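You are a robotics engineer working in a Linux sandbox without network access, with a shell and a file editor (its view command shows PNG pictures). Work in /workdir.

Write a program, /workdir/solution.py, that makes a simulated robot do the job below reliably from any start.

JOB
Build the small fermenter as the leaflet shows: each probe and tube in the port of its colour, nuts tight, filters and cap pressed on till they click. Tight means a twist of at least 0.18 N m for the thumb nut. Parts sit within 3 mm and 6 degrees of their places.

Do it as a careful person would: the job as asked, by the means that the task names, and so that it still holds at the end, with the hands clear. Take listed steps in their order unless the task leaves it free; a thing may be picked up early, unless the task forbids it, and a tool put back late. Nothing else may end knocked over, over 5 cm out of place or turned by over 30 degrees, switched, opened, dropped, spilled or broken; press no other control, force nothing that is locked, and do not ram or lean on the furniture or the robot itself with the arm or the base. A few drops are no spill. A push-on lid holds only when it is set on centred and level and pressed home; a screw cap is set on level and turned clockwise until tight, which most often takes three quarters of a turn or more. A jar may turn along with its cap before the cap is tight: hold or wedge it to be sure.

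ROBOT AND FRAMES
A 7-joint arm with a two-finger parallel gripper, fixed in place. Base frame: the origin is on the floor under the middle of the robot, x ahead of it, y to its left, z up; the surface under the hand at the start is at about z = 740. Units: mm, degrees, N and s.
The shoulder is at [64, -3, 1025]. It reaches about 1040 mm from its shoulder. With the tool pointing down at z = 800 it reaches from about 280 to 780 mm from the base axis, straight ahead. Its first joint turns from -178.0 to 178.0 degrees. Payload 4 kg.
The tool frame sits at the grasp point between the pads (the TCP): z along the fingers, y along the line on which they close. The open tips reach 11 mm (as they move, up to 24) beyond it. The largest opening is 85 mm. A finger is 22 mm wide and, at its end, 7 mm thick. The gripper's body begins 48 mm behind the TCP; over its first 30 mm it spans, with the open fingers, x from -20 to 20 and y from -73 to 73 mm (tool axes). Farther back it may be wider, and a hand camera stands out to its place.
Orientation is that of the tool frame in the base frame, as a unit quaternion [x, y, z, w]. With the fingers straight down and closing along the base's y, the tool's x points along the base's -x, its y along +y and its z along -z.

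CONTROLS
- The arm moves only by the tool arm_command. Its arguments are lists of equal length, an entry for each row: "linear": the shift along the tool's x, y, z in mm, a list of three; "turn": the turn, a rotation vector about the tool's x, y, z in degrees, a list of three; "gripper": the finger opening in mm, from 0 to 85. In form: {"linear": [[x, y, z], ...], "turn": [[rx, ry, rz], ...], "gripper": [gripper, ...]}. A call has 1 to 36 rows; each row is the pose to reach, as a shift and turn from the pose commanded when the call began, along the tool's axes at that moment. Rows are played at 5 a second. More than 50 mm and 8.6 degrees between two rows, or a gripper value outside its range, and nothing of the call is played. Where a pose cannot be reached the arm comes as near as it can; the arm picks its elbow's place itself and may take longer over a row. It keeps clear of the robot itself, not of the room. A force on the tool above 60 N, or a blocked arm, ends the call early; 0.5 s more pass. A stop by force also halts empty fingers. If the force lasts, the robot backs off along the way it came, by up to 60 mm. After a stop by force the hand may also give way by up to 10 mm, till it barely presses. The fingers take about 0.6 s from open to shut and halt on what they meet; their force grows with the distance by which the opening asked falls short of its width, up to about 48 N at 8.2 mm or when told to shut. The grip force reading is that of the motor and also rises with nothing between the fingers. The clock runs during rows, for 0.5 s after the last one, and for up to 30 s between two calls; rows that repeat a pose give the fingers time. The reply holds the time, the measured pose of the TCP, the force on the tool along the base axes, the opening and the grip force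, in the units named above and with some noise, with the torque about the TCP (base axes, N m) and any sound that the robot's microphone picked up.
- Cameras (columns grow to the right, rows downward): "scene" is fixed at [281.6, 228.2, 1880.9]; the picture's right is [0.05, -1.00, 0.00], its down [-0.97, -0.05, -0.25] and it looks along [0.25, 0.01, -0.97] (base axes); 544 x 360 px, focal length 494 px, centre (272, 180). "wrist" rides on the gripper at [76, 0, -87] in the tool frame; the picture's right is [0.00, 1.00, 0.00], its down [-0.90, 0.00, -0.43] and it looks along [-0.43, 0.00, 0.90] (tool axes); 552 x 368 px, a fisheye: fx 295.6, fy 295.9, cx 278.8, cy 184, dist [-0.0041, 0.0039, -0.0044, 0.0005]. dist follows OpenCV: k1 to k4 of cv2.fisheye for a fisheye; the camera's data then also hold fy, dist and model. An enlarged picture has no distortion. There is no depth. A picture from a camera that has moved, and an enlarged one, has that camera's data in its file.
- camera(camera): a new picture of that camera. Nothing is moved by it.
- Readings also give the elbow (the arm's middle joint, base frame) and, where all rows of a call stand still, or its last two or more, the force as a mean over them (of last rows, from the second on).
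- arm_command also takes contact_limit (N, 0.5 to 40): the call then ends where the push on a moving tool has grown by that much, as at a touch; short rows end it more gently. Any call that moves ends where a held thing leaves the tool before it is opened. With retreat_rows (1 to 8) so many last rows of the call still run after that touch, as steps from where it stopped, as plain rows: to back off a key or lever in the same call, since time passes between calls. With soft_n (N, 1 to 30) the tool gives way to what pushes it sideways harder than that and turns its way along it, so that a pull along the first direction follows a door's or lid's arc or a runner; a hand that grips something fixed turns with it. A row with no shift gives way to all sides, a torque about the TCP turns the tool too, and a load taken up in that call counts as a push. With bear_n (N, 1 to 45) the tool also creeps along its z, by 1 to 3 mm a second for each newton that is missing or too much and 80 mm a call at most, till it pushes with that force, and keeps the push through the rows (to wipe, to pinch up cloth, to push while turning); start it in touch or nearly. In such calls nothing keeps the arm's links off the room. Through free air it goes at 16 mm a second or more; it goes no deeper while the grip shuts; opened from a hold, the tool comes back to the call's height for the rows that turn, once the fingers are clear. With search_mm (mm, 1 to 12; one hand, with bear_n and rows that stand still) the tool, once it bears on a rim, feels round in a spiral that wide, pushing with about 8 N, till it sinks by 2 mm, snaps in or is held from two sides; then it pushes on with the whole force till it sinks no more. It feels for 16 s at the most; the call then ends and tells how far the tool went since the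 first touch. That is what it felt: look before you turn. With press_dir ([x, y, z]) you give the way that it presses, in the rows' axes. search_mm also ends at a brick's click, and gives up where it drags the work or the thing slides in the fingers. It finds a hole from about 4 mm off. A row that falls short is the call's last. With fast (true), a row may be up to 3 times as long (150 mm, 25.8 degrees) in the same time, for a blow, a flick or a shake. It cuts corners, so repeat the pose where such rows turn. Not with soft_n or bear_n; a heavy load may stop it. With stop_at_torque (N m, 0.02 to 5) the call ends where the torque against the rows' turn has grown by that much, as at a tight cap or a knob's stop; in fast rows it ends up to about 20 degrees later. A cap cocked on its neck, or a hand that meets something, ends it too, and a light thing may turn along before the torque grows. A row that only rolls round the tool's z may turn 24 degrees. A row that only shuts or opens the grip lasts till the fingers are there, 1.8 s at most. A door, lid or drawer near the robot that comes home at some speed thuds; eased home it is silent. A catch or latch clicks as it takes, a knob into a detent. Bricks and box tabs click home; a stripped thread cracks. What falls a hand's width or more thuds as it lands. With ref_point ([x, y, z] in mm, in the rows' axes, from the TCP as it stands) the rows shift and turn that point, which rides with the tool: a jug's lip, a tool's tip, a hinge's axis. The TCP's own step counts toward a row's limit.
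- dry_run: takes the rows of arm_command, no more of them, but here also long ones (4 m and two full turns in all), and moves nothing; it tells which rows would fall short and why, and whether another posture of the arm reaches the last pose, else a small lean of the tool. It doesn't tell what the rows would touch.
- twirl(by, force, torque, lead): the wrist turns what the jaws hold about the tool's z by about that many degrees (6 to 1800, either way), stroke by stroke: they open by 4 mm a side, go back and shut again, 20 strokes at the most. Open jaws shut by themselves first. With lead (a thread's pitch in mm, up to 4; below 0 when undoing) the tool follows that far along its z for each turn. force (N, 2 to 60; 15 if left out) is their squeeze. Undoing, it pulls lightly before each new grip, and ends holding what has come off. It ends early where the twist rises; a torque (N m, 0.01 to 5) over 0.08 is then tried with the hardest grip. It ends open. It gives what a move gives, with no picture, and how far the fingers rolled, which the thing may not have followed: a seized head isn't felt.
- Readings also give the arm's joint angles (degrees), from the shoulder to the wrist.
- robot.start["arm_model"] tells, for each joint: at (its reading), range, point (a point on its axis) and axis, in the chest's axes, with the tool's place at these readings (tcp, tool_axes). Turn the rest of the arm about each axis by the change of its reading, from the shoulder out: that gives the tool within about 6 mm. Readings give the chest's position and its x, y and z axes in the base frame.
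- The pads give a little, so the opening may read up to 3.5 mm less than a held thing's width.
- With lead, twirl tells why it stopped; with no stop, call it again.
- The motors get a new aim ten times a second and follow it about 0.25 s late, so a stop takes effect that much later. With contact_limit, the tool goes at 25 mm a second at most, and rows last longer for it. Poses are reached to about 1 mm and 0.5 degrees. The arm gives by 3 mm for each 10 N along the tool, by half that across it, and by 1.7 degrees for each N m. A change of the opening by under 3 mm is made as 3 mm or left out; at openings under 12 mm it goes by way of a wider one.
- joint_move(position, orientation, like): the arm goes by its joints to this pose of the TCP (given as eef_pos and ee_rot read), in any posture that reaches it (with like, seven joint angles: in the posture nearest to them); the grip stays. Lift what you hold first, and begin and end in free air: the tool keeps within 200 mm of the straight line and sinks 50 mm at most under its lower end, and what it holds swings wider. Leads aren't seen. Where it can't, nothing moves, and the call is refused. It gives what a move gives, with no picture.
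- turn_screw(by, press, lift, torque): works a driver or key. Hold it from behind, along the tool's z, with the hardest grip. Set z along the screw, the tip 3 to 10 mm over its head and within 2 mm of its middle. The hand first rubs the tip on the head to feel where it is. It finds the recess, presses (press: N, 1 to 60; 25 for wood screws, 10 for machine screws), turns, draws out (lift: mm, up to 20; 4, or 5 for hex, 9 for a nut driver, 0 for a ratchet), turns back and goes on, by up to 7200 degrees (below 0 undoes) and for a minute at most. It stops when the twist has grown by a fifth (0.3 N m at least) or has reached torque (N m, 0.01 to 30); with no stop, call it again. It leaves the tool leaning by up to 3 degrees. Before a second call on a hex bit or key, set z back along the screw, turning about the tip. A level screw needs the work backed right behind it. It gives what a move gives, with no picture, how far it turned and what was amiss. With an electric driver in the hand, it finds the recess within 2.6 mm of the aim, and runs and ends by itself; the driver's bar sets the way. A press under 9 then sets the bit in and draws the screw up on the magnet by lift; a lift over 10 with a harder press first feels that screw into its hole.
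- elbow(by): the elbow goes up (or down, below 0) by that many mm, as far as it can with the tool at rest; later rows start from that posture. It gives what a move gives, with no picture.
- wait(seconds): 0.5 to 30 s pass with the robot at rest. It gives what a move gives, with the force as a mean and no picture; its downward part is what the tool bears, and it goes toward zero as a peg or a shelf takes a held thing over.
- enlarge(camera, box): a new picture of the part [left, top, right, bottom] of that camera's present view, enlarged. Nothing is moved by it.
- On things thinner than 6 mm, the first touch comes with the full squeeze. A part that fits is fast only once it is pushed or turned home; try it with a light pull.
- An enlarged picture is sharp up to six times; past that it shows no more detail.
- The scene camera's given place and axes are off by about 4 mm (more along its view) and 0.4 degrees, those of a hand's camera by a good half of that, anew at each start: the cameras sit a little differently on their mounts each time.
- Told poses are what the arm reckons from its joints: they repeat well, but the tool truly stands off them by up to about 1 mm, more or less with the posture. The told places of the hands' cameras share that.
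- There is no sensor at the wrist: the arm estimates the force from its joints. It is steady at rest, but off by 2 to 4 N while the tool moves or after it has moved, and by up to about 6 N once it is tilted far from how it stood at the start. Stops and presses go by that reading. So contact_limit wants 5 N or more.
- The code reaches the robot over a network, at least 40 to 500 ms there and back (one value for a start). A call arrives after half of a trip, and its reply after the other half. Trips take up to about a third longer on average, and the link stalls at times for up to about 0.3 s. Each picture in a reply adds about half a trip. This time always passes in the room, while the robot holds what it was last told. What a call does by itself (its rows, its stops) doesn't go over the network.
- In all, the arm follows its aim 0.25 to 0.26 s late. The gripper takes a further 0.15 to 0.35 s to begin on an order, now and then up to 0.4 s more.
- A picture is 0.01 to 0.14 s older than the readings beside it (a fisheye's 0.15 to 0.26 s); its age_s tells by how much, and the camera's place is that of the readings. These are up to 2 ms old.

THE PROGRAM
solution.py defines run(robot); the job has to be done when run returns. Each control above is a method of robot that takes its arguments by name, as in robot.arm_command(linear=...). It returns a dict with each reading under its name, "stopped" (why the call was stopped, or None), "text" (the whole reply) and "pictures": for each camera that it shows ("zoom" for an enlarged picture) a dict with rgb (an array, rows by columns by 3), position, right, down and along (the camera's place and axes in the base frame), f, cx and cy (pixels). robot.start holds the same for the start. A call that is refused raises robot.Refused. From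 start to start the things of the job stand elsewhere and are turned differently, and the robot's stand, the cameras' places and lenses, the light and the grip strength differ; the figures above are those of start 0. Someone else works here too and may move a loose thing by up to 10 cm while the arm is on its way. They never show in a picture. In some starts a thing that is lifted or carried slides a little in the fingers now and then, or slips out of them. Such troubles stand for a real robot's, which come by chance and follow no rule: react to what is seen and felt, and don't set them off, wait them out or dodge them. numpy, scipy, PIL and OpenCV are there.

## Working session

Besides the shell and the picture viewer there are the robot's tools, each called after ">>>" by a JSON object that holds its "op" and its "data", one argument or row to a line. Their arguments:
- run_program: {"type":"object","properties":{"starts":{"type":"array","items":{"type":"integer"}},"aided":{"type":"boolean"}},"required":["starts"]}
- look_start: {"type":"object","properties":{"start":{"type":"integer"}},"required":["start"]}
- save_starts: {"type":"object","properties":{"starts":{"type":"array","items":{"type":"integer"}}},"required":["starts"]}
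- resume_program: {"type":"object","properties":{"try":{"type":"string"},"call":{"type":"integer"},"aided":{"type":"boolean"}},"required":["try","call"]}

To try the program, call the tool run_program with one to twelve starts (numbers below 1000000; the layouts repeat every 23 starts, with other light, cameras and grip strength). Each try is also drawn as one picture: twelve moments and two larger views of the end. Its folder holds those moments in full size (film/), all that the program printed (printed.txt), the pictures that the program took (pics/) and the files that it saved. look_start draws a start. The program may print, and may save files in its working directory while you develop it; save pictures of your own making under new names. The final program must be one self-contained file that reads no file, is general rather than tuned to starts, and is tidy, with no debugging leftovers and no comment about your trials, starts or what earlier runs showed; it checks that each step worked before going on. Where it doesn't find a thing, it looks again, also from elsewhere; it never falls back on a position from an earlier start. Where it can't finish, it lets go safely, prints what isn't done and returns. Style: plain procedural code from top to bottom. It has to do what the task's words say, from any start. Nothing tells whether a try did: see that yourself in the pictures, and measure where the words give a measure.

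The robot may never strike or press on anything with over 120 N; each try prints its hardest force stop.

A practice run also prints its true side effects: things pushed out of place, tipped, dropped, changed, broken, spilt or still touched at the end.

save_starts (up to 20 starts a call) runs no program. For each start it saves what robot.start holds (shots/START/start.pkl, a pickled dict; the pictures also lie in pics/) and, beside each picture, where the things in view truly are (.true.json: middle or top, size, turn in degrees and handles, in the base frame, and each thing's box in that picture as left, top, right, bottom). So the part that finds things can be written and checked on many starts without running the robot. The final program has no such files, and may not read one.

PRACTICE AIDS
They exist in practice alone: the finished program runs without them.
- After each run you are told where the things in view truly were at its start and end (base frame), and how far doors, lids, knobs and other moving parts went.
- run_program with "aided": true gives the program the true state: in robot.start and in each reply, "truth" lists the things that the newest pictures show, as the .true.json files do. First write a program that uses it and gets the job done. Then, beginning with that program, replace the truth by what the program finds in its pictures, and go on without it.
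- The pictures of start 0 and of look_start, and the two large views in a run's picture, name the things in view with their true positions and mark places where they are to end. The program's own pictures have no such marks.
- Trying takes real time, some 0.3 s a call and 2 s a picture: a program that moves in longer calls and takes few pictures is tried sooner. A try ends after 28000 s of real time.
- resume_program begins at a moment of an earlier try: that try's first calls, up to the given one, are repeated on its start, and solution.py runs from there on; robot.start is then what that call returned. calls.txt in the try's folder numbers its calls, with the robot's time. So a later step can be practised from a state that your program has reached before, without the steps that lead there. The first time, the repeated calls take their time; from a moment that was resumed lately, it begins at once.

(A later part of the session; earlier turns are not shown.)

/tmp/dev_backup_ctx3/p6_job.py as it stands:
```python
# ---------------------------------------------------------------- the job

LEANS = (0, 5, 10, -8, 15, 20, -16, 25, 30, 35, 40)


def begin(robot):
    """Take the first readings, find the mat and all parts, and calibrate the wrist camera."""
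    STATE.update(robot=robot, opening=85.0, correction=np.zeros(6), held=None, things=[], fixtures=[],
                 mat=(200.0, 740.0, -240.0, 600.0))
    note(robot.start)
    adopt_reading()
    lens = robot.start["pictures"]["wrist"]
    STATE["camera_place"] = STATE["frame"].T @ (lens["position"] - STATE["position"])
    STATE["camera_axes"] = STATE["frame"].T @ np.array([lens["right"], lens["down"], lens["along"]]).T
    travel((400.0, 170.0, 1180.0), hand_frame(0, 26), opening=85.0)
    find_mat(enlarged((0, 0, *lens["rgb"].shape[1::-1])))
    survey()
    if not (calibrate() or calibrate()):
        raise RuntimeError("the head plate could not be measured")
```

```bash
cd /workdir; cat dev/p3_find.py dev/p4_close.py
```

```text
# ---------------------------------------------------------------- finding things from afar

def height_of(kind):
    return SHAPES[kind]["outer"][-1][1]


def radius_of(kind):
    return 22.0 if kind == "impeller" else max(r for r, _ in SHAPES[kind]["outer"])


def floor_of(kind):
    """The height at which a part's foot stands before it is fitted."""
    return TABLE + (RACK_FLOOR if kind in RACK else GASKET_STAND if kind == "gasket" else 0.0)


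def colour_match(rgb, colour):
    """From 0 to 1: how well pixel values fit a named colour."""
    light = np.log(np.asarray(rgb, np.float32) + 10.0) - STATE["white"]
    tint = np.stack([light.mean(-1), light[..., 0] - light[..., 1], light[..., 2] - light[..., 1]], -1)
    low, high = np.array(COLOURS[colour], np.float32).T
    excess = (tint - np.clip(tint, low, high)) / np.float32([0.2, 0.04, 0.04])
    return np.exp(-(excess ** 2).sum(-1))


def grid_pixels(pic, xs, ys, z):
    return project(pic, np.stack(np.meshgrid(xs, ys, [z], indexing="ij"), -1)[:, :, 0])


def find_mat(pic):
    """Take the white balance and the edges of the mat from a wide picture."""
    xs, ys = np.arange(100, 1000, 4.0), np.arange(-700, 1100, 4.0)
    plan = sample(pic["rgb"], grid_pixels(pic, xs, ys, TABLE))
    middle = plan[(xs > 350) & (xs < 650)][:, (ys > 0) & (ys < 500)].reshape(-1, 3)
    STATE["white"] = (np.median(np.log(middle + 10.0), axis=0) - MAT_TINT).astype(np.float32)
    green = cv2.morphologyEx((colour_match(plan, "mat") > 0.4).astype(np.uint8), cv2.MORPH_OPEN, np.ones((5, 5)))
    _, labels, stats, _ = cv2.connectedComponentsWithStats(green)
    i, j = np.nonzero(labels == 1 + np.argmax(stats[1:, cv2.CC_STAT_AREA]))
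    STATE["mat"] = (*np.percentile(xs[i], [0.2, 99.8]), *np.percentile(ys[j], [0.2, 99.8]))


def fingers_mask(pic):
    """1 where a wrist picture shows the room, and 0 where it shows the hand."""
    if "room" not in pic:
        pic["room"] = np.ones(pic["rgb"].shape[:2], np.float32)
        axes = np.array(pic["told"][1:]).T @ STATE["camera_axes"].T
        points = hand_points(pic["opening"])
        points = points[(points[:, 2] > -62) & (points[:, 0] < 30)] - STATE["camera_place"]
        for uv in project(pic, pic["told"][0] + points @ axes.T):
            if np.abs(uv).max() < 1e4:
                cv2.circle(pic["room"], (int(uv[0]), int(uv[1])), int(pic["f"] / 28), 0.0, -1)
    return pic["room"]


def ring_kernels(inner, outer, step):
    """A ring of unit weight, plain and times the doubled angle of its normal."""
    reach = int(outer / step) + 2
    x, y = np.meshgrid(*[np.arange(-reach, reach + 1) * step] * 2)
    r = np.hypot(x, y) + 1e-6
    ring = np.clip(1 - np.abs(r - np.clip(r, inner, outer)) / step, 0, 1)
    ring /= ring.sum()
    return [k.astype(np.float32) for k in (ring, ring * (x * x - y * y) / r ** 2, ring * 2 * x * y / r ** 2)]


def likeness_map(pic, kind, xs, ys):
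    """For each place of a grid: how much a picture looks like that part standing there; NaN where it can't tell."""
    step, shape = xs[1] - xs[0], SHAPES[kind]
    inner, outer, z, colour = shape["patch"]
    uv = grid_pixels(pic, xs, ys, floor_of(kind) + z)
    room, patch = sample(fingers_mask(pic), uv), ring_kernels(inner, outer, step)[0]
    seen = cv2.filter2D(room, -1, patch, borderType=cv2.BORDER_CONSTANT)
    score = cv2.filter2D(room * colour_match(sample(pic["rgb"], uv), colour), -1, patch,
                         borderType=cv2.BORDER_CONSTANT) / np.maximum(seen, 0.1)
    if kind not in RACK:
        rims, edges = [(r, h) for r, h in shape["rims"] if h >= z - 6], 0.0
        for r, h in rims:
            field = edge_field(dict(rgb=sample(pic["rgb"], grid_pixels(pic, xs, ys, floor_of(kind) + h))), 1.0)
            kernels = ring_kernels(r, r, step)
            edges += r ** 0.5 * sum(cv2.filter2D(field[..., i], -1, kernels[i + 1]) for i in range(2))
        score = np.sqrt(np.maximum(score, 0)) * edges / sum(r ** 0.5 for r, _ in rims)
    return np.where(seen > (0.6 if outer > 30 else 0.95), score, np.nan)


def pooled_map(pics, kind, xs, ys):
    """The likeness of a part at each place, from the two pictures that show it best."""
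    maps = np.full((len(pics) + 1, len(xs), len(ys)), -1.0, np.float32)
    for index, pic in enumerate(pics):
        coarse = sample(fingers_mask(pic), grid_pixels(pic, xs[::10], ys[::10], floor_of(kind) + height_of(kind))) > 0
        if coarse.any():
            i, j = (slice(max(0, 10 * k.min() - 10), 10 * k.max() + 10) for k in np.nonzero(coarse))
            likeness = np.nan_to_num(likeness_map(pic, kind, xs[i], ys[j]), nan=-1.0)
            maps[index, i, j] = cv2.dilate(likeness.astype(np.float32), np.ones((3, 3))) if len(pics) > 1 else likeness
    second, best = np.sort(maps, axis=0)[-2:]
    return np.where(second > -1, 0.65 * best + 0.35 * second, 0.9 * best)


def find_rack(pics, kinds):
    """Place and bearing of the rack, from the colours of the heads that stand in it."""
    near, far, right, left = STATE["mat"]
    xs, ys = np.arange(near, far + 120, 2.0), np.arange(right - 80, left + 80, 2.0)
    maps = {kind: pooled_map(pics, kind, xs, ys).clip(0, 1) for kind in kinds}
    best = (-1.0, None, None)
    for yaw in range(-180, 180, 2):
        total = 0.0
        for kind, likeness in maps.items():
            offset = spin(yaw)[:2, :2] @ RACK[kind] / 2.0
            total = total + np.roll(likeness, -np.round(offset).astype(int), axis=(0, 1)) / len(maps)
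        i, j = np.unravel_index(np.argmax(total), total.shape)
        if total[i, j] > best[0]:
            best = (float(total[i, j]), np.array([xs[i], ys[j], TABLE + RACK_FLOOR]), yaw)
    return best[1:]


def candidates(pics, kind, box, count, but=None):
    """The likeliest places of a part within a box (near, far, right, left), away from the things already known."""
    xs, ys = np.arange(box[0] - 70, box[1] + 70, 1.0), np.arange(box[2] - 70, box[3] + 70, 1.0)
    likeness = pooled_map(pics, kind, xs, ys)
    likeness[(xs < box[0]) | (xs > box[1])] = likeness[:, (ys < box[2]) | (ys > box[3])] = -1.0
    found, taken = [], [(x, y, outer) for x, y, _, outer, _ in obstacles(but) if outer > 8]
    for _ in range(count):
        for x, y, radius in taken:
            cv2.circle(likeness, (int(y - ys[0]), int(x - xs[0])), int(radius + 0.4 * radius_of(kind)), -1.0, -1)
        i, j = np.unravel_index(np.argmax(likeness), likeness.shape)
        found.append((float(likeness[i, j]), np.array([xs[i], ys[j], floor_of(kind)])))
        taken = [(xs[i], ys[j], radius_of(kind))]
    return found


# ---------------------------------------------------------------- finding a part that has toppled

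def resting(kind, place, tilt, toward):
    """Foot and frame of a part that rests on the table with its middle over a place and its top tilted toward a bearing."""
    frame = Rotation.from_euler("ZY", [toward, tilt], degrees=True).as_matrix()
    lowest = min(z * frame[2, 2] - r * abs(frame[2, 0]) for r, z in SHAPES[kind]["outer"])
    return np.r_[place[:2] - frame[:2, 2] * height_of(kind) / 2, TABLE - lowest], frame


def colour_marks(kind, foot, frame, eye):
    """Points at which the eye should see a toppled part's colour, points beside those, and points along its axis."""
    radii, heights = np.array(SHAPES[kind]["outer"], float).T
    side, zs = unit(np.cross(frame[:, 2], eye - foot)), np.linspace(1.5, heights[-1] - 1.5, 40)
    axis, widths = foot + zs[:, None] * frame[:, 2], np.interp(zs, heights, radii)[:, None]
    depth = np.max([np.minimum(zs - start, end - zs) for start, end in FALLEN[kind][2]], axis=0)
    within = [(axis + share * widths * side)[depth > 1] for share in (-0.6, -0.3, 0.3, 0.6)]
    beside = [(axis + sign * (radii.max() + 3) * side)[depth > 1] for sign in (-1, 1)]
    return np.vstack(within), np.vstack(beside + [axis[depth < -8]]), axis


def overhead(pic, centre, reach, step):
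    """A picture redrawn, step mm to a pixel, as from a camera at the same place that looks straight down."""
    grid, eye = np.arange(-reach + step / 2, reach, step), pic["position"]
    uv = grid_pixels(pic, centre[0] + grid, centre[1] + grid, centre[2])
    return dict(rgb=sample(pic["rgb"], uv), room=sample(fingers_mask(pic), uv), position=eye, right=NORTH, down=EAST,
                along=-UP, f=(eye[2] - centre[2]) / step, cx=(reach + eye[1] - centre[1]) / step,
                cy=(reach + eye[0] - centre[0]) / step)


def correlate(image, offsets, weights):
    """At each pixel, the weighted mean of an image over a pattern of pixel offsets (column, row)."""
    offsets = np.round(offsets).astype(int)
    reach = np.abs(offsets).max()
    kernel = np.zeros((2 * reach + 1, 2 * reach + 1), np.float32)
    np.add.at(kernel, (offsets[:, 1] + reach, offsets[:, 0] + reach), weights)
    return cv2.filter2D(np.ascontiguousarray(image, np.float32), -1, kernel / len(offsets), borderType=cv2.BORDER_CONSTANT)


def toppled_guesses(pic, thing, centre, reach, step):
    """For each way that a part may lie: its likeliest place in a picture, as likeness, foot and frame; best first."""
    kind, eye = thing["kind"], pic["position"]
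    centre, size = np.r_[centre[:2], TABLE + radius_of(kind)], max(radius_of(kind), height_of(kind) / 2)
    view = overhead(pic, centre, reach + size + 5, step)
    field, middle = edge_field(view, 1.2) * view["room"][..., None], project(view, centre)
    layers = (colour_match(view["rgb"], FALLEN[kind][1]) * view["room"], 1 - colour_match(view["rgb"], "mat"))
    free = np.zeros(layers[0].shape, np.float32)
    cv2.circle(free, middle.astype(int).tolist(), int(reach / step), 1.0, -1)
    free[:max(0, int(project(view, (STATE["mat"][0], 0, centre[2]))[1]))] = 0.0
    for x, y, _, outer, top in obstacles(but=thing):
        for z in np.linspace(TABLE, top, 6):
            cv2.circle(free, project(view, (x, y, z)).astype(int).tolist(), int(outer / step), 0.0, -1)
    guesses = []
    for tilt in FALLEN[kind][0]:
        for toward in np.arange(0, 360, min(15.0, 200 / size)) if tilt < 180 else (0.0,):
            foot, frame = resting(kind, centre, tilt, toward)
            uv, _, doubled = edge_directions(view, outline(SHAPES[kind], foot, frame[:, 2], eye))
            edges = sum(correlate(field[..., i], uv - middle, doubled[:, i]) for i in range(2))
            within, beside, solid = (correlate(layers[i], project(view, points) - middle, 1.0)
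                                     for i, points in zip((0, 0, 1), colour_marks(kind, foot, frame, eye)))
            likeness = free * np.maximum(within - beside, 0) * solid * (0.2 + edges)
            i, j = np.unravel_index(np.argmax(likeness), likeness.shape)
            guesses.append((float(likeness[i, j]), foot + step * np.r_[i + 0.5 - middle[1], j + 0.5 - middle[0], 0], frame))
    return sorted(guesses, key=lambda guess: -guess[0])


# ---------------------------------------------------------------- what stands where

def things(kind=None, where=("loose", "fitted")):
    return [t for t in STATE["things"] if t["where"] in where and kind in (None, t["kind"])]


def the(kind):
    return things(kind, ("loose", "held", "fitted"))[0]


def at(thing, offset):
    """A place given in a thing's own axes; for the vessel and the plate, x points to the triangle."""
    return thing["foot"] + thing["frame"] @ np.asarray(offset, float)


def yaw_of(thing):
    return bearing(thing["frame"][:, 0])


def columns_of(thing):
    """Upright tubes that together hold a thing."""
    kind = thing["kind"]
    if kind == "vessel":
        tubes = [((0, 0, 12), 0, 85), ((0, 0, 40), 0, 11), ((0, 0, 105), 50, 66)]
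        tubes += [(polar(STUD_CIRCLE, a, 136), 0, 4) for a in STUDS]
    elif kind == "gasket":
        tubes = [((0, 0, 5), 52, 67)]
    else:
        tubes = [((0, 0, 13), 0, 22)] if kind == "impeller" else []
        tubes += [(polar(PORT_CIRCLE, a, 16), 0, 12) for a in PORTS.values()] if kind == "plate" else []
        widest = 0
        for r, z in SHAPES[kind]["outer"][::-1]:
            if r > widest:
                tubes, widest = tubes + [((0, 0, z), 0, r)], r
    return [(*at(thing, top)[:2], inner, outer, at(thing, top)[2]) for top, inner, outer in tubes]


def obstacles(but=None):
    return STATE["fixtures"] + [c for thing in things() if thing is not but for c in columns_of(thing)]


# ---------------------------------------------------------------- measuring things from near by

SLIDING = np.eye(6)[[0, 1]]
SLIDING_AND_TURNING = np.eye(6)[[0, 1, 5]]
SLIDING_AND_TIPPING = np.eye(6)[[0, 1, 3, 4]]
KEYED = {"plate": 360, "vessel": 360, "impeller": 60}


def triangle(foot, frame, base, z):
    corners = [foot + frame @ corner for corner in ((base, 10, z), (base, -10, z), (base + 14, 0, z))]
    return np.vstack([segment(corners[i - 1], corners[i], 0.7) for i in range(3)])


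def keyed_edges(kind, foot, frame):
    """The edges that tell how a thing is turned."""
    axis = frame[:, 2]
    if kind == "plate":
        edges = [circle(foot + frame @ polar(STUD_CIRCLE, a, 10), 4.7, axis, 0.7) for a in STUDS]
        edges += [circle(foot + frame @ polar(PORT_CIRCLE, a, z), r, axis, 2.5) for a in PORTS.values()
                  for r, z in ((8.5, 16), (12.05, 15.5))]
        return np.vstack(edges + [triangle(foot, frame, 63.5, 10)])
    if kind == "vessel":
        edges = [circle(foot + frame @ polar(STUD_CIRCLE, a, z), r, axis, 0.7) for a in STUDS
                 for r, z in ((2.8, 136), (4, 134.8))]
        return np.vstack(edges + [triangle(foot, frame, 65.2, 12.2)])
    return np.vstack([segment(foot + frame @ spin(a) @ (13, side, 13), foot + frame @ spin(a) @ (22, side, 13))
                      for a in range(0, 360, 60) for side in (-0.8, 0.8)])


def seen_edges(kind, foot, frame, pic, others=()):
    """A part's edges as this picture would show them, with the hand and other things in the way."""
    eye, shape = pic["position"], SHAPES[kind]
    edges = outline(shape, foot, frame[:, 2], eye)
    if kind in KEYED:
        edges = np.vstack([edges, unhidden(keyed_edges(kind, foot, frame), eye, [(shape, foot, frame[:, 2])])])
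    if kind in RACK and the(kind)["where"] == "loose":
        edges = edges[edges[:, 2] > TABLE + RACK_TOP]
    edges = unhidden(edges, eye, [(SHAPES[t["kind"]], t["foot"], t["frame"][:, 2]) for t in others])
    if len(edges) and (kind != pic["held"] or radius_of(kind) > 30):
        edges = edges[sample(fingers_mask(pic), project(pic, edges[:, :3])) > 0.5]
    return edges


def model_of(kind, pic, others=()):
    return lambda foot, frame: seen_edges(kind, foot, frame, pic, others)


def neighbours(thing, pic):
    """The things that may hide part of this one in a picture."""
    sight = unit(pic["position"] - thing["foot"])
    near = []
    for other in things(where=("loose", "held", "fitted")):
        offset = at(other, (0, 0, height_of(other["kind"]) / 2)) - thing["foot"]
        if other is not thing and np.linalg.norm(np.cross(offset, sight)) < radius_of(thing["kind"]) + 100:
            near.append(other)
    return near


def colour_share(pic, kind, foot, frame):
    """How much of a part's face has the colour that it should have."""
    if "patch" not in SHAPES[kind]:
        return 1.0
    inner, outer, z, colour = SHAPES[kind]["patch"]
    points = np.vstack([circle(foot + z * frame[:, 2], r, frame[:, 2]) for r in np.linspace(inner, outer, 4)[1:]])
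    points = in_view(pic, points)[:, :3]
    return float(colour_match(sample(pic["rgb"], project(pic, points)), colour).mean()) if len(points) else 0.0


def best_yaw(pic, kind, foot):
    blur = max(1.0, 1.2 * pixels_per_mm(pic, foot))
    return max(np.arange(0, KEYED[kind], 1.5), key=lambda a: agreement(pic, keyed_edges(kind, foot, spin(a)), blur))


def measure(thing, pic, reach, turned=False):
    """Fit a thing that stands upright at its known height. Returns its foot, its frame and the agreement."""
    kind, foot, frame = thing["kind"], thing["foot"], spin(yaw_of(thing))
    model = model_of(kind, pic, neighbours(thing, pic))
    if kind in RACK:
        return fit(pic, model, foot, frame, SLIDING_AND_TIPPING, [4, 4, 0.2, 0.2], reach)
    if kind not in KEYED:
        return fit(pic, model, foot, frame, SLIDING, [5, 5], reach)
    if turned:
        foot = fit(pic, lambda f, r: outline(SHAPES[kind], f, UP, pic["position"]), foot, frame, SLIDING, [5, 5], reach)[0]
        frame, reach = spin(best_yaw(pic, kind, foot)), 3
    return fit(pic, model, foot, frame, SLIDING_AND_TURNING, [5, 5, 5], reach)


def sighted(thing, pic, reach, turned=False):
    """Measure a thing in a picture and, if it is really there, keep its place."""
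    foot, frame, score = measure(thing, pic, reach, turned)
    if score < 0.3 or colour_share(pic, thing["kind"], foot, frame) < 0.3:
        return False
    thing.update(foot=foot, frame=frame)
    return True


def snap_of(thing, margin):
    kind = thing["kind"]
    return snap(at(thing, (0, 0, 0.6 * height_of(kind))), max(radius_of(kind), 0.35 * height_of(kind)) + margin)


def nearest_picture(pics, point):
    return min(pics, key=lambda pic: np.linalg.norm(project(pic, point) - np.array(pic["rgb"].shape[1::-1]) * (0.5, 0.42)))


def stand_columns(pic, gasket):
    """Where the rails of the gasket's stand run out under it."""
    points = np.array([at(gasket, polar(r, a)) for r in (36, 42, 47, 71, 76) for a in range(0, 360, 4)])
    rails = colour_match(sample(pic["rgb"], project(pic, points)), "white") > 0.5
    return [(x, y, 0, 2.5, z) for x, y, z in points[rails]]


def survey(swivel=0.0):
    """Look over the whole mat and take stock of all that is not yet fitted."""
    near, far, right, left = STATE["mat"]
    ys = np.linspace(right + 135, left - 135, 4)
    spots = [(near + 140, y) for y in ys] + [(far - 105, y) for y in ys[::-1]]
    pics = [pic for pic in (look_from_above((x, y, TABLE + 10), 400, 205, swivel) for x, y in spots) if pic]
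    STATE["things"] = things(where=("fitted",))
    fitted = [thing["kind"] for thing in things()]
    if len(set(RACK) - set(fitted)) > 1:
        STATE["rack"] = find_rack(pics, [kind for kind in RACK if kind not in fitted and kind != "shaft"])
    origin, yaw = STATE["rack"]
    STATE["things"] += [dict(kind=kind, foot=origin + spin(yaw) @ (*hole, 0), frame=LEVEL, where="loose")
                        for kind, hole in RACK.items() if kind not in fitted]
    STATE["fixtures"] = [(*(origin + spin(yaw) @ (v, u, 0))[:2], 0, 30, TABLE + RACK_TOP)
                         for v in (3, 45) for u in (-75, -37, 0, 37, 75)]
    for thing in things(where=("loose",)):
        sighted(thing, nearest_picture(pics, at(thing, (0, 0, 70))), 9)
    for kind, count in LOOSE.items():
        for _, foot in candidates(pics, kind, (near - 10, far + 25, right - 10, left + 10), count - fitted.count(kind)):
            thing, pic = dict(kind=kind, foot=foot, frame=LEVEL, where="loose"), nearest_picture(pics, foot)
            STATE["things"].append(thing)
            sighted(thing, pic, 6, turned=True)
            STATE["fixtures"] += stand_columns(pic, thing) if kind == "gasket" else []


def seek(thing):
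    """Look for a thing round the place where it was last seen, from above; true if it is found."""
    kind, (x, y, _) = thing["kind"], thing["foot"]
    pic = look_from_above(at(thing, (0, 0, height_of(kind) / 2)), 330 + radius_of(kind), 150 + radius_of(kind))
    if pic is None or kind in RACK:
        return pic is not None and sighted(thing, snap_of(thing, 25), 15)
    for _, foot in candidates([pic], kind, (x - 125, x + 125, y - 125, y + 125), 2, but=thing):
        guess = dict(thing, foot=foot)
        thing["where"] = "sought"
        found = sighted(guess, snap_of(guess, 15), 8, turned=True)
        thing["where"] = guess["where"]
        if found:
            thing.update(guess)
            return True
    return False


def shift_assembly(base, foot, frame):
    """Move the vessel and all that is fitted to it, so that one of them, the base, gets a new pose."""
    turn, origin = spin(bearing(frame[:, 0]) - yaw_of(base)), base["foot"]
    for thing in things(where=("fitted",)):
        thing.update(foot=foot + turn @ (thing["foot"] - origin), frame=turn @ thing["frame"])


def resight(pic):
    """Measure anew where the vessel stands, by itself and its head plate; false if it isn't seen there."""
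    vessel = the("vessel")
    edges = np.vstack([seen_edges(t["kind"], t["foot"], t["frame"], pic, neighbours(t, pic))
                       for t in [vessel] + things("plate", ("fitted",))])
    places, directions = (edges[:, :3] - vessel["foot"]) @ vessel["frame"], edges[:, 3:] @ vessel["frame"]
    foot, frame, score = fit(pic, lambda f, r: np.hstack([f + places @ r.T, directions @ r.T]), vessel["foot"],
                             vessel["frame"], SLIDING_AND_TURNING, [4, 4, 2], 4)
    if score < 0.3 or len(edges) < 40:
        return False
    shift_assembly(vessel, foot, frame)
    return True


def find_assembly():
    """Look at the vessel from above; if it isn't where it was, look round for it, from several sides."""
    vessel = the("vessel")
    base = (things("plate", ("fitted",)) + [vessel])[0]
    for swivel in (0, 50, -50, 25):
        pic = look_from_above(at(vessel, (0, 0, 100)), 330 if STATE["held"] else 240, 105, swivel)
        if pic and resight(pic):
            return
        pic = look_from_above(at(vessel, (0, 0, 60)), 400, 220, swivel)
        foot, frame, score = measure(base, pic, 115, turned=True) if pic else (None, None, 0.0)
        if score > 0.3:
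            shift_assembly(base, foot, frame)
    raise RuntimeError("the vessel was not found")


def calibrate():
    """Find how the wrist camera truly sits, from views of the head plate from several sides."""
    plate, views = the("plate"), []
    marks = np.array([polar(STUD_CIRCLE, a, 10) for a in (0, *STUDS)] + [polar(PORT_CIRCLE, a, 16) for a in PORTS.values()])
    for distance, swivel in ((320, 0), (190, 0), (200, 75), (320, 75), (200, -75), (320, -75), (180, 35), (180, -35)):
        pic = look_from_above(at(plate, (0, 0, 10)), distance, 100, swivel)
        if pic is not None:
            foot, frame, score = fit(pic, lambda f, r: keyed_edges("plate", f, r), plate["foot"], plate["frame"],
                                     np.eye(6), [5, 5, 5, 1, 1, 2], 10)
            if score > 0.5:
                views.append((pic, project(pic, foot + marks @ frame.T)))
            else:
                views.clear()
                seek(plate)
    if len(views) < 4:
        return False

    def misfit(x):
        parts = [x[:6] / (2.5, 2.5, 3.5, 0.3, 0.3, 0.3), [(x[8] - TABLE) / 0.7], x[10:] / 0.25]
        for (pic, uv), slack in zip(views, x[10:].reshape(-1, 3)):
            parts.append((project(corrected(pic, x[:6]), x[6:9] + slack + marks @ spin(x[9]).T) - uv).ravel() / 0.3)
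        return np.concatenate(parts)

    best = least_squares(misfit, np.r_[np.zeros(6), plate["foot"], yaw_of(plate), np.zeros(3 * len(views))]).x
    if np.abs(best[10:]).max() > 1.5:
        return False
    STATE["correction"] = best[:6]
    plate.update(foot=np.array([best[6], best[7], TABLE]), frame=spin(best[9]))
    return True
```

```bash
cd /workdir; cat dev/p5_hand.py dev/p6_job.py
```

```text
# ---------------------------------------------------------------- choosing a grip

def grip_pose(kind, foot, heading, lean, offset=(0, 0)):
    """The pose of the hand that holds an upright part there; offset shifts the part along the tool's x and y."""
    width, low = GRIPS[kind]
    frame, slope = hand_frame(heading, lean), np.sin(np.radians(lean))
    across = offset[0] - np.clip(25 * slope, -6.5, 6.5)
    crossing = low + 11 * abs(slope) + across * slope
    return foot + crossing * UP - frame @ (across, offset[1], tip_depth(width)), frame


def pose_cost(position, frame, opening, rise, columns, wanted=5.0):
    """How poor a pose is, for the arm there and higher up, and for the room round the hand on its way out."""
    over = position + rise * UP
    cost = max(awkwardness(position, frame), awkwardness(over, frame))
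    if cost == np.inf:
        return cost
    room, top = hand_clearance(position, frame, opening, columns), gate(over, frame, TABLE + 240)
    if room > 0.5 and span(over, top) > 5:
        room = min([room] + [hand_clearance(p, frame, opening, columns) for p in np.linspace(over, top, 6)[1:5]])
    return cost + (max(0.0, wanted - room) / 1.2) ** 2 + max(0.0, 15 - room) / 30 if room > 0.5 else np.inf


def plan_grip(thing, seat, rise, fall=0.0, turn=None):
    """The best way to take a part and bring it to a seat that it enters from rise mm higher; None if there is none.

    With fall, the hand may stay up to that far over the seat. With turn, the part has to arrive turned by so much."""
    kind, columns = thing["kind"], obstacles(but=thing)
    width, low = GRIPS[kind]
    headings = np.arange(0, 360, 10.0)
    takes = yaw_of(thing) + 90 + np.arange(0, 360, 60.0) if kind == "impeller" else headings - (turn or 0)
    offsets = [(0, 0)] if kind in KEYED else [(0, 0), (3.5, 0), (-3.5, 0)]
    offsets = [(0, 59.5), (0, -59.5)] if kind == "gasket" else offsets
    best = dict(cost=np.inf)
    for lean, offset in itertools.product(LEANS, offsets):
        base = (lean / 14) ** 2 + (0.6 if lean < 0 else 0.0) + (offset[0] / 3) ** 2
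        if base >= best["cost"]:
            continue
        taking = np.array([pose_cost(*grip_pose(kind, thing["foot"], h, lean, offset), width + 14,
                                     height_of(kind) - low + HOVER, columns) for h in takes])
        for height in np.arange(0, fall + 1, 3.0):
            if base + taking.min() + height / 8 >= best["cost"]:
                break
            giving = np.array([pose_cost(*grip_pose(kind, seat + height * UP, h, lean, offset), width + 6,
                                         rise - height, columns) for h in headings])
            i, j = (np.argmin(taking), np.argmin(giving)) if turn is None else [np.argmin(taking + giving)] * 2
            cost = base + taking[i] + giving[j] + height / 8
            if cost < best["cost"]:
                best = dict(cost=cost, lean=lean, offset=offset, take=takes[i], give=headings[j], fall=height)
    return best if best["cost"] < np.inf else None


# ---------------------------------------------------------------- taking, holding and letting go

def feel(position, frame=None, limit=8.0, step=4.0):
    """Move gently to a pose; true if it is reached without meeting anything."""
    return not move(position, frame, step=step, contact_limit=limit)["stopped"]


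def set_opening(opening):
    return move(opening=opening)["opening"]


def follow_hand():
    """Keep the place of the held part up with the hand."""
    thing = STATE["held"]
    if thing:
        thing.update(foot=STATE["position"] + STATE["frame"] @ thing["grip"][0], frame=STATE["frame"] @ thing["grip"][1])


def note_grip(thing, foot, frame):
    thing.update(foot=foot, frame=frame, grip=(STATE["frame"].T @ (foot - STATE["position"]), STATE["frame"].T @ frame))


def take(thing, plan):
    """Go over a part, look at it once more, shut the fingers on it and lift it; false if it is not as planned."""
    kind, before, yaw = thing["kind"], thing["foot"], yaw_of(thing)
    width, low = GRIPS[kind]
    position, frame = grip_pose(kind, before, plan["take"], plan["lean"], plan["offset"])
    over = position + (height_of(kind) - low + HOVER) * UP
    travel(over, frame, opening=min(85.0, width + 14))
    if not sighted(thing, snap_of(thing, 14), 10, turned=kind == "impeller"):
        return False
    turned = wrap((yaw_of(thing) - yaw) * 360 / KEYED[kind]) * KEYED[kind] / 360 if kind in KEYED else 0.0
    if span(before, thing["foot"]) > 7 or abs(turned) > 6:
        return False
    middle = at(thing, (0, 0, low + 8))
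    home = (np.r_[middle[:2], thing["foot"][2]], plan["take"] + turned, plan["lean"])
    position, frame = grip_pose(kind, *home, plan["offset"])
    move(position + (height_of(kind) - low + 6) * UP, frame, step=10.0)
    if not feel(position, step=5.0) and STATE["position"][2] > position[2] + 2.5:
        move(over, step=15.0)
        return False
    move(position, rest=1)
    if not width - 4.5 < set_opening(width - 10) < width + 2:
        set_opening(width + 14)
        move(over, step=15.0)
        return False
    STATE["held"] = thing
    thing.update(where="held", home=home)
    note_grip(thing, thing["foot"], thing["frame"])
    thing["grip"][0][1] += plan["offset"][1] - (STATE["frame"].T @ (middle - STATE["position"]))[1]
    move(position + (RACK_TOP + 8 if kind in RACK else 25) * UP, step=8.0)
    return True


def check_load():
    """Measure how the held part now sits between the fingers, where it may have slid; false if it isn't seen there."""
    thing = STATE["held"]
    follow_hand()
    kind = thing["kind"]
    pic = snap(at(thing, (0, 0, height_of(kind) / 2)), max(radius_of(kind), 0.4 * height_of(kind)) + 14)
    model, (x, y, z) = model_of(kind, pic), STATE["frame"].T
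    pinch = STATE["position"] + (tip_depth(GRIPS[kind][0]) - 8) * z
    freedoms = [np.r_[axis, 0, 0, 0] for axis in (x, y, z)]
    freedoms += [np.r_[np.cross(np.radians(axis), thing["foot"] - pinch), axis] for axis in (x, y)]
    freedoms += [np.r_[0, 0, 0, UP]] if kind == "plate" else []
    tipping = 1.0 if kind in RACK else 0.3
    firm = fit(pic, model, thing["foot"], thing["frame"], freedoms, [0.5, 0.5, 0.2, tipping, tipping, 1][:len(freedoms)], 0)
    starts = []
    for angle in np.arange(-20, 21, 2.5):
        turn = Rotation.from_rotvec(angle * y, degrees=True).as_matrix()
        foot, frame = pinch + turn @ (firm[0] - pinch), turn @ firm[1]
        edges = model(foot, frame)
        shift = best_shift(pic, edges, x, z, 11)
        starts.append((agreement(pic, edges + np.r_[shift, 0, 0, 0], 1.5) - abs(angle) / 400, foot + shift, frame))
    slid = fit(pic, model, *max(starts, key=lambda start: start[0])[1:], freedoms, [2, 1, 2, 1, 2, 2][:len(freedoms)], 0)
    foot, frame, score = slid if slid[2] > firm[2] + 0.07 else firm
    if score > 0.3:
        note_grip(thing, foot, frame)
    return score > 0.3


def carrying_pose(foot, heading, lean, yaw=None):
    """The pose of the hand that puts the held part upright on a place."""
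    place, axes = STATE["held"]["grip"]
    frame = hand_frame(heading, lean)
    frame = Rotation.align_vectors([UP], [frame @ axes[:, 2]])[0].as_matrix() @ frame
    if yaw is not None:
        frame = spin(yaw - bearing(frame @ axes[:, 0])) @ frame
    return foot - frame @ place, frame


def let_go(where, foot):
    """Open the fingers a little and draw the hand up, clear of the part."""
    follow_hand()
    thing, STATE["held"] = STATE["held"], None
    width, low = GRIPS[thing["kind"]]
    thing.update(where=where, frame=spin(yaw_of(thing)), foot=foot)
    set_opening(width + 6)
    move(gate(STATE["aim"], STATE["aim_frame"], STATE["aim"][2] + height_of(thing["kind"]) - low + 28), step=10.0, rest=1)


def set_down(foot, heading, lean):
    """Stand the held part on a place and let go of it."""
    rise = HOVER + (RACK_TOP if STATE["held"]["kind"] in RACK else 0)
    travel(*carrying_pose(foot + rise * UP, heading, lean))
    check_load()
    move(*carrying_pose(foot + (rise - 12) * UP, heading, lean), step=8.0)
    feel(*carrying_pose(foot - UP, heading, lean), limit=10.0, step=3.0)
    let_go("loose", foot)


def free_place(thing):
    """A place near a part that is easy to reach and has plenty of room round it."""
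    near, far, right, left = STATE["mat"]
    columns = np.array(obstacles(but=thing))

    def cost(place):
        gap = np.min(np.hypot(columns[:, 0] - place[0], columns[:, 1] - place[1]) - columns[:, 3])
        crowding = max(0.0, 90 - gap) + max(0.0, 200 - span(place, the("vessel")["foot"]))
        return crowding + max(0.0, abs(span(place, SHOULDER) - 490) - 110) + span(place, thing["foot"]) / 20

    places = itertools.product(np.arange(near + 60, far - 90, 15.0), np.arange(right + 80, left - 80, 15.0), [TABLE])
    return np.array(min(places, key=cost))


def put_aside(thing, place, turn=None):
    """Move a loose part to a place from which it is easier to fit; false if it could not be taken."""
    plan = plan_grip(thing, place, HOVER, turn=turn)
    if not plan or not take(thing, plan):
        return False
    set_down(place, plan["give"], plan["lean"])
    return True


# ---------------------------------------------------------------- bringing a part to its seat

def seat_of(step):
    _, angle, radius, height, _, _ = step
    return at(the("vessel"), polar(radius, angle, height))


def snap_assembly():
    return snap(at(the("vessel"), (0, 0, 115 if things("gasket", ("fitted",)) else 75)), 100)


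def find_again(thing, attempt):
    """Look for a part round its last place, or else take stock of the whole mat from another side."""
    if attempt % 3 == 2 or not seek(thing):
        survey((0.0, 35.0, -35.0)[attempt % 3])


def helpful_turn(plate, step, turn, cost):
    """By how much to turn the head plate where it lies, if that eases its way to the vessel; else None."""
    best = (cost - 3, None)
    for part in (50, -50, 90, -90, 140, -140):
        first = plan_grip(plate, plate["foot"], HOVER, turn=part)
        second = first and plan_grip(plate, seat_of(step), step[4] + HOVER, turn=turn - part)
        if second and first["cost"] / 2 + second["cost"] < best[0]:
            best = (first["cost"] / 2 + second["cost"], part)
    return best[1]


def clear_round_vessel():
    """Move aside the parts that the hand could hardly get at once the head plate is on."""
    vessel = the("vessel")
    for thing in things(where=("loose",)):
        if thing["kind"] not in (*RACK, "plate") and span(thing["foot"], vessel["foot"]) < 260:
            place = free_place(thing)
            STATE["fixtures"] += [(*vessel["foot"][:2], 0, 83, TABLE + 135), (*vessel["foot"][:2], 0, 55, TABLE + 210)]
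            plan = plan_grip(thing, place, HOVER)
            del STATE["fixtures"][-2:]
            if (not plan or plan["cost"] > 12) and not put_aside(thing, place) and seek(thing):
                put_aside(thing, free_place(thing))


def fetch(step):
    """Take a loose part for a step and lift it. Returns the plan for its grip."""
    kind, _, _, _, mouth, fall = step
    for attempt in range(8):
        for thing in sorted(things(kind, ("loose",)), key=lambda t: span(t["foot"], SHOULDER)):
            turn = yaw_of(the("vessel")) - yaw_of(thing) if kind == "plate" else None
            plan = plan_grip(thing, seat_of(step), mouth + HOVER, fall, turn)
            if plan:
                break
        cost = plan["cost"] if plan else np.inf
        part = helpful_turn(thing, step, turn, cost) if kind == "plate" and cost > 12 else None
        if part:
            put_aside(thing, thing["foot"], part)
        elif plan:
            if kind == "plate":
                travel(*grip_pose(kind, seat_of(step) + (mouth + HOVER) * UP, plan["give"], plan["lean"]), opening=85.0)
                resight(snap_assembly())
            if take(thing, plan):
                return plan
        elif kind not in (*RACK, "plate", "gasket"):
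            put_aside(thing, free_place(thing))
        find_again(thing, attempt)
    raise RuntimeError("the %s could not be taken" % kind)


def insert(step, plan):
    """Bring the held part over its seat and feel it in, beside the aim too if it jams; true if it went in."""
    kind, mouth, thing = step[0], step[4], STATE["held"]

    def pose(height, aside=np.zeros(3)):
        yaw = yaw_of(the("vessel")) if kind == "plate" else None
        return carrying_pose(seat_of(step) + aside + height * UP, plan["give"], plan["lean"], yaw)

    def height_left():
        follow_hand()
        return thing["foot"][2] - seat_of(step)[2]

    travel(*pose(mouth + HOVER))
    for limit, depth, ring in ((9.0, 1.2, 0.0), (14.0, 5.0, 1.3), (14.0, 5.0, 2.5)):
        check_load()
        if kind != "plate" and not resight(snap_assembly()):
            find_assembly()
            travel(*pose(mouth + HOVER))
        start = mouth + 5
        for aside in [np.zeros(3)] + [polar(ring, a) for a in (0, 180, 60, 240, 120, 300) if ring]:
            move(*pose(start, aside), step=8.0, rest=1)
            feel(*pose(plan["fall"] or -depth, aside), limit=limit, step=3.0)
            if height_left() < plan["fall"] + 2.0:
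                return True
            start = height_left() + 4
            move(*pose(start, aside), step=3.0)
        move(*pose(mouth + HOVER), step=8.0, rest=2)
    return False


def in_place(thing, pic):
    """Whether a picture shows a fitted part on its seat."""
    kind = thing["kind"]
    foot, frame, score = measure(thing, pic, 2, turned=kind == "impeller")
    return score > 0.3 and span(foot, thing["foot"]) < 2.0 and colour_share(pic, kind, foot, frame) > 0.25


def confirm(thing):
    """Look at a part that has been let go on its seat, from other sides too if need be."""
    if resight(snap_assembly()) and in_place(thing, snap_of(thing, 14)):
        return True
    for swivel in (0, 60, -60):
        pic = look_from_above(at(the("vessel"), (0, 0, 115)), 230, 100, swivel)
        if pic and resight(pic) and in_place(thing, snap_of(thing, 14)):
            return True
    return False


# ---------------------------------------------------------------- tightening and pressing

def plan_strokes(nut, place):
    """The lean, first heading and length of the longest easy clockwise stroke round a nut."""
    columns, outward, best = obstacles(but=nut), bearing(place - SHOULDER), (-np.inf, None)
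    for lean in (0, 6, 9, 12, 15, 18, 21, 25):
        ends = []
        for way in (5, -5):
            angle = 0
            while abs(angle) < 145:
                position, frame = grip_pose("nut", place, outward + angle, lean)
                if stretch(position, frame) > LONGEST_STRETCH - 8 or pose_cost(position, frame, 34, 0, columns, 0) > 12:
                    break
                angle += way
            ends.append(angle - np.sign(way) * 5)
        if ends[0] - ends[1] - 3 * lean > best[0] and ends[0] - ends[1] > 50:
            best = (ends[0] - ends[1] - 3 * lean, (lean, outward + ends[0], ends[0] - ends[1] - 15))
    if best[1] is None:
        raise RuntimeError("a nut is out of reach for turning")
    return best[1]


def turn_nut(place, lean, heading, stroke, pace):
    """One stroke on a nut, from and back to a heading; returns how far the hand turned before the twist stopped it."""
    width = GRIPS["nut"][0]
    set_opening(width - 10)
    stopped = turn_about(place, -stroke, PITCH * stroke / 360, pace, stop_at_torque=TIGHT)["stopped"]
    turned = (heading - bearing(STATE["aim_frame"][:, 0]) + 20) % 360 - 20
    if stopped:
        turn_about(place, -np.clip(stroke + 15 - turned, 1, PROOF))
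    set_opening(width + 8)
    behind = min(turned + PROOF, stroke) if stopped else stroke
    move(*grip_pose("nut", place - PITCH * behind / 360 * UP, heading - behind, lean))
    turn_about(place, behind, -PITCH * behind / 360, pace)
    return turned


def tighten(nut):
    """Turn a nut down stroke by stroke, until three strokes in a row are soon stopped by its twist."""
    width, low = GRIPS["nut"]
    lean, heading, stroke = plan_strokes(nut, nut["foot"] + (1 - low) * UP)
    position, frame = grip_pose("nut", nut["foot"] + 20 * UP, heading - stroke / 2, lean)
    travel(gate(position, frame, position[2]), frame, opening=width + 8)
    if not resight(snap_assembly()):
        raise RuntimeError("the vessel was not seen before a nut was turned")
    place = nut["foot"] + (1.4 - low) * UP
    if not feel(*grip_pose("nut", place, heading - stroke / 2, lean)):
        move(*grip_pose("nut", place, heading - stroke / 2, lean))
    turn_about(place, stroke / 2)
    total, resisted = 0.0, 0
    while resisted < 3 and total < 1.7 * 360 * THREAD_RUN / PITCH:
        turned = turn_nut(place, lean, heading, stroke, 8.4 if lean or resisted else 23.0)
        resisted = resisted + 1 if turned < min(50, stroke - 5) else 0
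        total += max(turned, 60)
    turn_about(place, -stroke / 2)
    move(gate(STATE["aim"], STATE["aim_frame"], STATE["aim"][2] + 35), step=10.0, rest=1)
    nut["foot"] = nut["foot"] - THREAD_RUN * UP
    if resisted < 3 or not confirm(nut):
        raise RuntimeError("a nut did not come tight on the head plate")


def clicked():
    return "snap" in STATE["heard"] or "click" in STATE["heard"]


def press_home(thing):
    """Press a cap or a filter down with the finger tips, harder and harder, till it clicks."""
    face, opening = PUSH_ON[thing["kind"]]
    columns, poses = obstacles(but=thing), []
    for lean, heading in itertools.product((0, 6, 10, 14, 20), range(0, 360, 15)):
        frame = hand_frame(heading, lean)
        offset = face * UP - frame @ (-11 if lean else 0, 0, tip_depth(opening))
        poses.append((pose_cost(thing["foot"] + offset, frame, opening, HOVER, columns) + (lean / 8) ** 2, offset, frame))
    for cost, offset, frame in sorted(poses, key=lambda pose: pose[0])[:3]:
        if clicked() or cost == np.inf:
            break
        travel(thing["foot"] + offset + HOVER * UP, frame, opening=opening)
        resight(snap_assembly())
        position = thing["foot"] + offset
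        move(position + 9 * UP, step=8.0)
        feel(position - UP, step=3.0)
        for depth in np.arange(3.0, 48.0, 2.5):
            if clicked() or STATE["reading"]["force"][2] > 50 or STATE["position"][2] < position[2] - 5:
                break
            if move(position - depth * UP, step=1.3, rest=1)["stopped"]:
                break
        move(position + (HOVER + 15) * UP, step=6.0, rest=1)
    thing["foot"] = thing["foot"] - UP
    if not clicked():
        raise RuntimeError("the %s did not click" % thing["kind"])


# ---------------------------------------------------------------- the job

def lose_load():
    """Note that the part has left the fingers; it is to be sought under the place where that happened."""
    follow_hand()
    thing, STATE["held"] = STATE["held"], None
    thing.update(where="loose", foot=np.r_[thing["foot"][:2], floor_of(thing["kind"])], frame=spin(yaw_of(thing)))
    return thing


def install(step):
    """Do one step of the leaflet, anew if the part is lost on the way or won't go in."""
    for attempt in range(5):
        try:
            if step[0] == "plate":
                clear_round_vessel()
            plan = fetch(step)
            thing, STATE["heard"] = STATE["held"], ""
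            if not insert(step, plan):
                set_down(*thing["home"])
                find_assembly()
                continue
        except LookupError:
            find_again(lose_load(), attempt)
            continue
        let_go("fitted", seat_of(step))
        if not confirm(thing):
            print("The %s went in by feel but was not made out on its seat." % step[0])
        if step[0] == "nut":
            tighten(thing)
        if step[0] in PUSH_ON:
            press_home(thing)
        return
    raise RuntimeError("the %s could not be fitted" % step[0])


def begin(robot):
    """Take the first readings, find the mat and all parts, and calibrate the wrist camera."""
    STATE.update(robot=robot, opening=85.0, correction=np.zeros(6), held=None, things=[], fixtures=[], heard="",
                 mat=(200.0, 740.0, -240.0, 600.0), aim=np.zeros(3), park=(np.array([400.0, 170.0, 1180.0]), hand_frame(0, 26)))
    note(robot.start)
    lens = robot.start["pictures"]["wrist"]
    STATE["camera_place"] = STATE["frame"].T @ (lens["position"] - STATE["position"])
    STATE["camera_axes"] = STATE["frame"].T @ np.array([lens["right"], lens["down"], lens["along"]]).T
    travel(*STATE["park"], opening=85.0)
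    find_mat(enlarged((0, 0, *lens["rgb"].shape[1::-1])))
    survey()
    if not (calibrate() or calibrate()):
        raise RuntimeError("the head plate could not be measured")
    the("vessel")["where"] = "fitted"
    find_assembly()


def withdraw():
    """Put back what is still held, and take the hand away."""
    try:
        if STATE["held"]:
            set_down(*STATE["held"]["home"])
        travel(*STATE["park"])
    except (LookupError, RuntimeError, STATE["robot"].Refused) as trouble:
        print("The hand could not be cleared away:", trouble)


def run(robot):
    left = list(STEPS)
    try:
        begin(robot)
        while left:
            install(left[0])
            left.pop(0)
    except (RuntimeError, robot.Refused) as trouble:
        print("Stopped, as %s. Not done: %s." % (trouble, ", ".join(step[0] for step in left)))
    withdraw()
```

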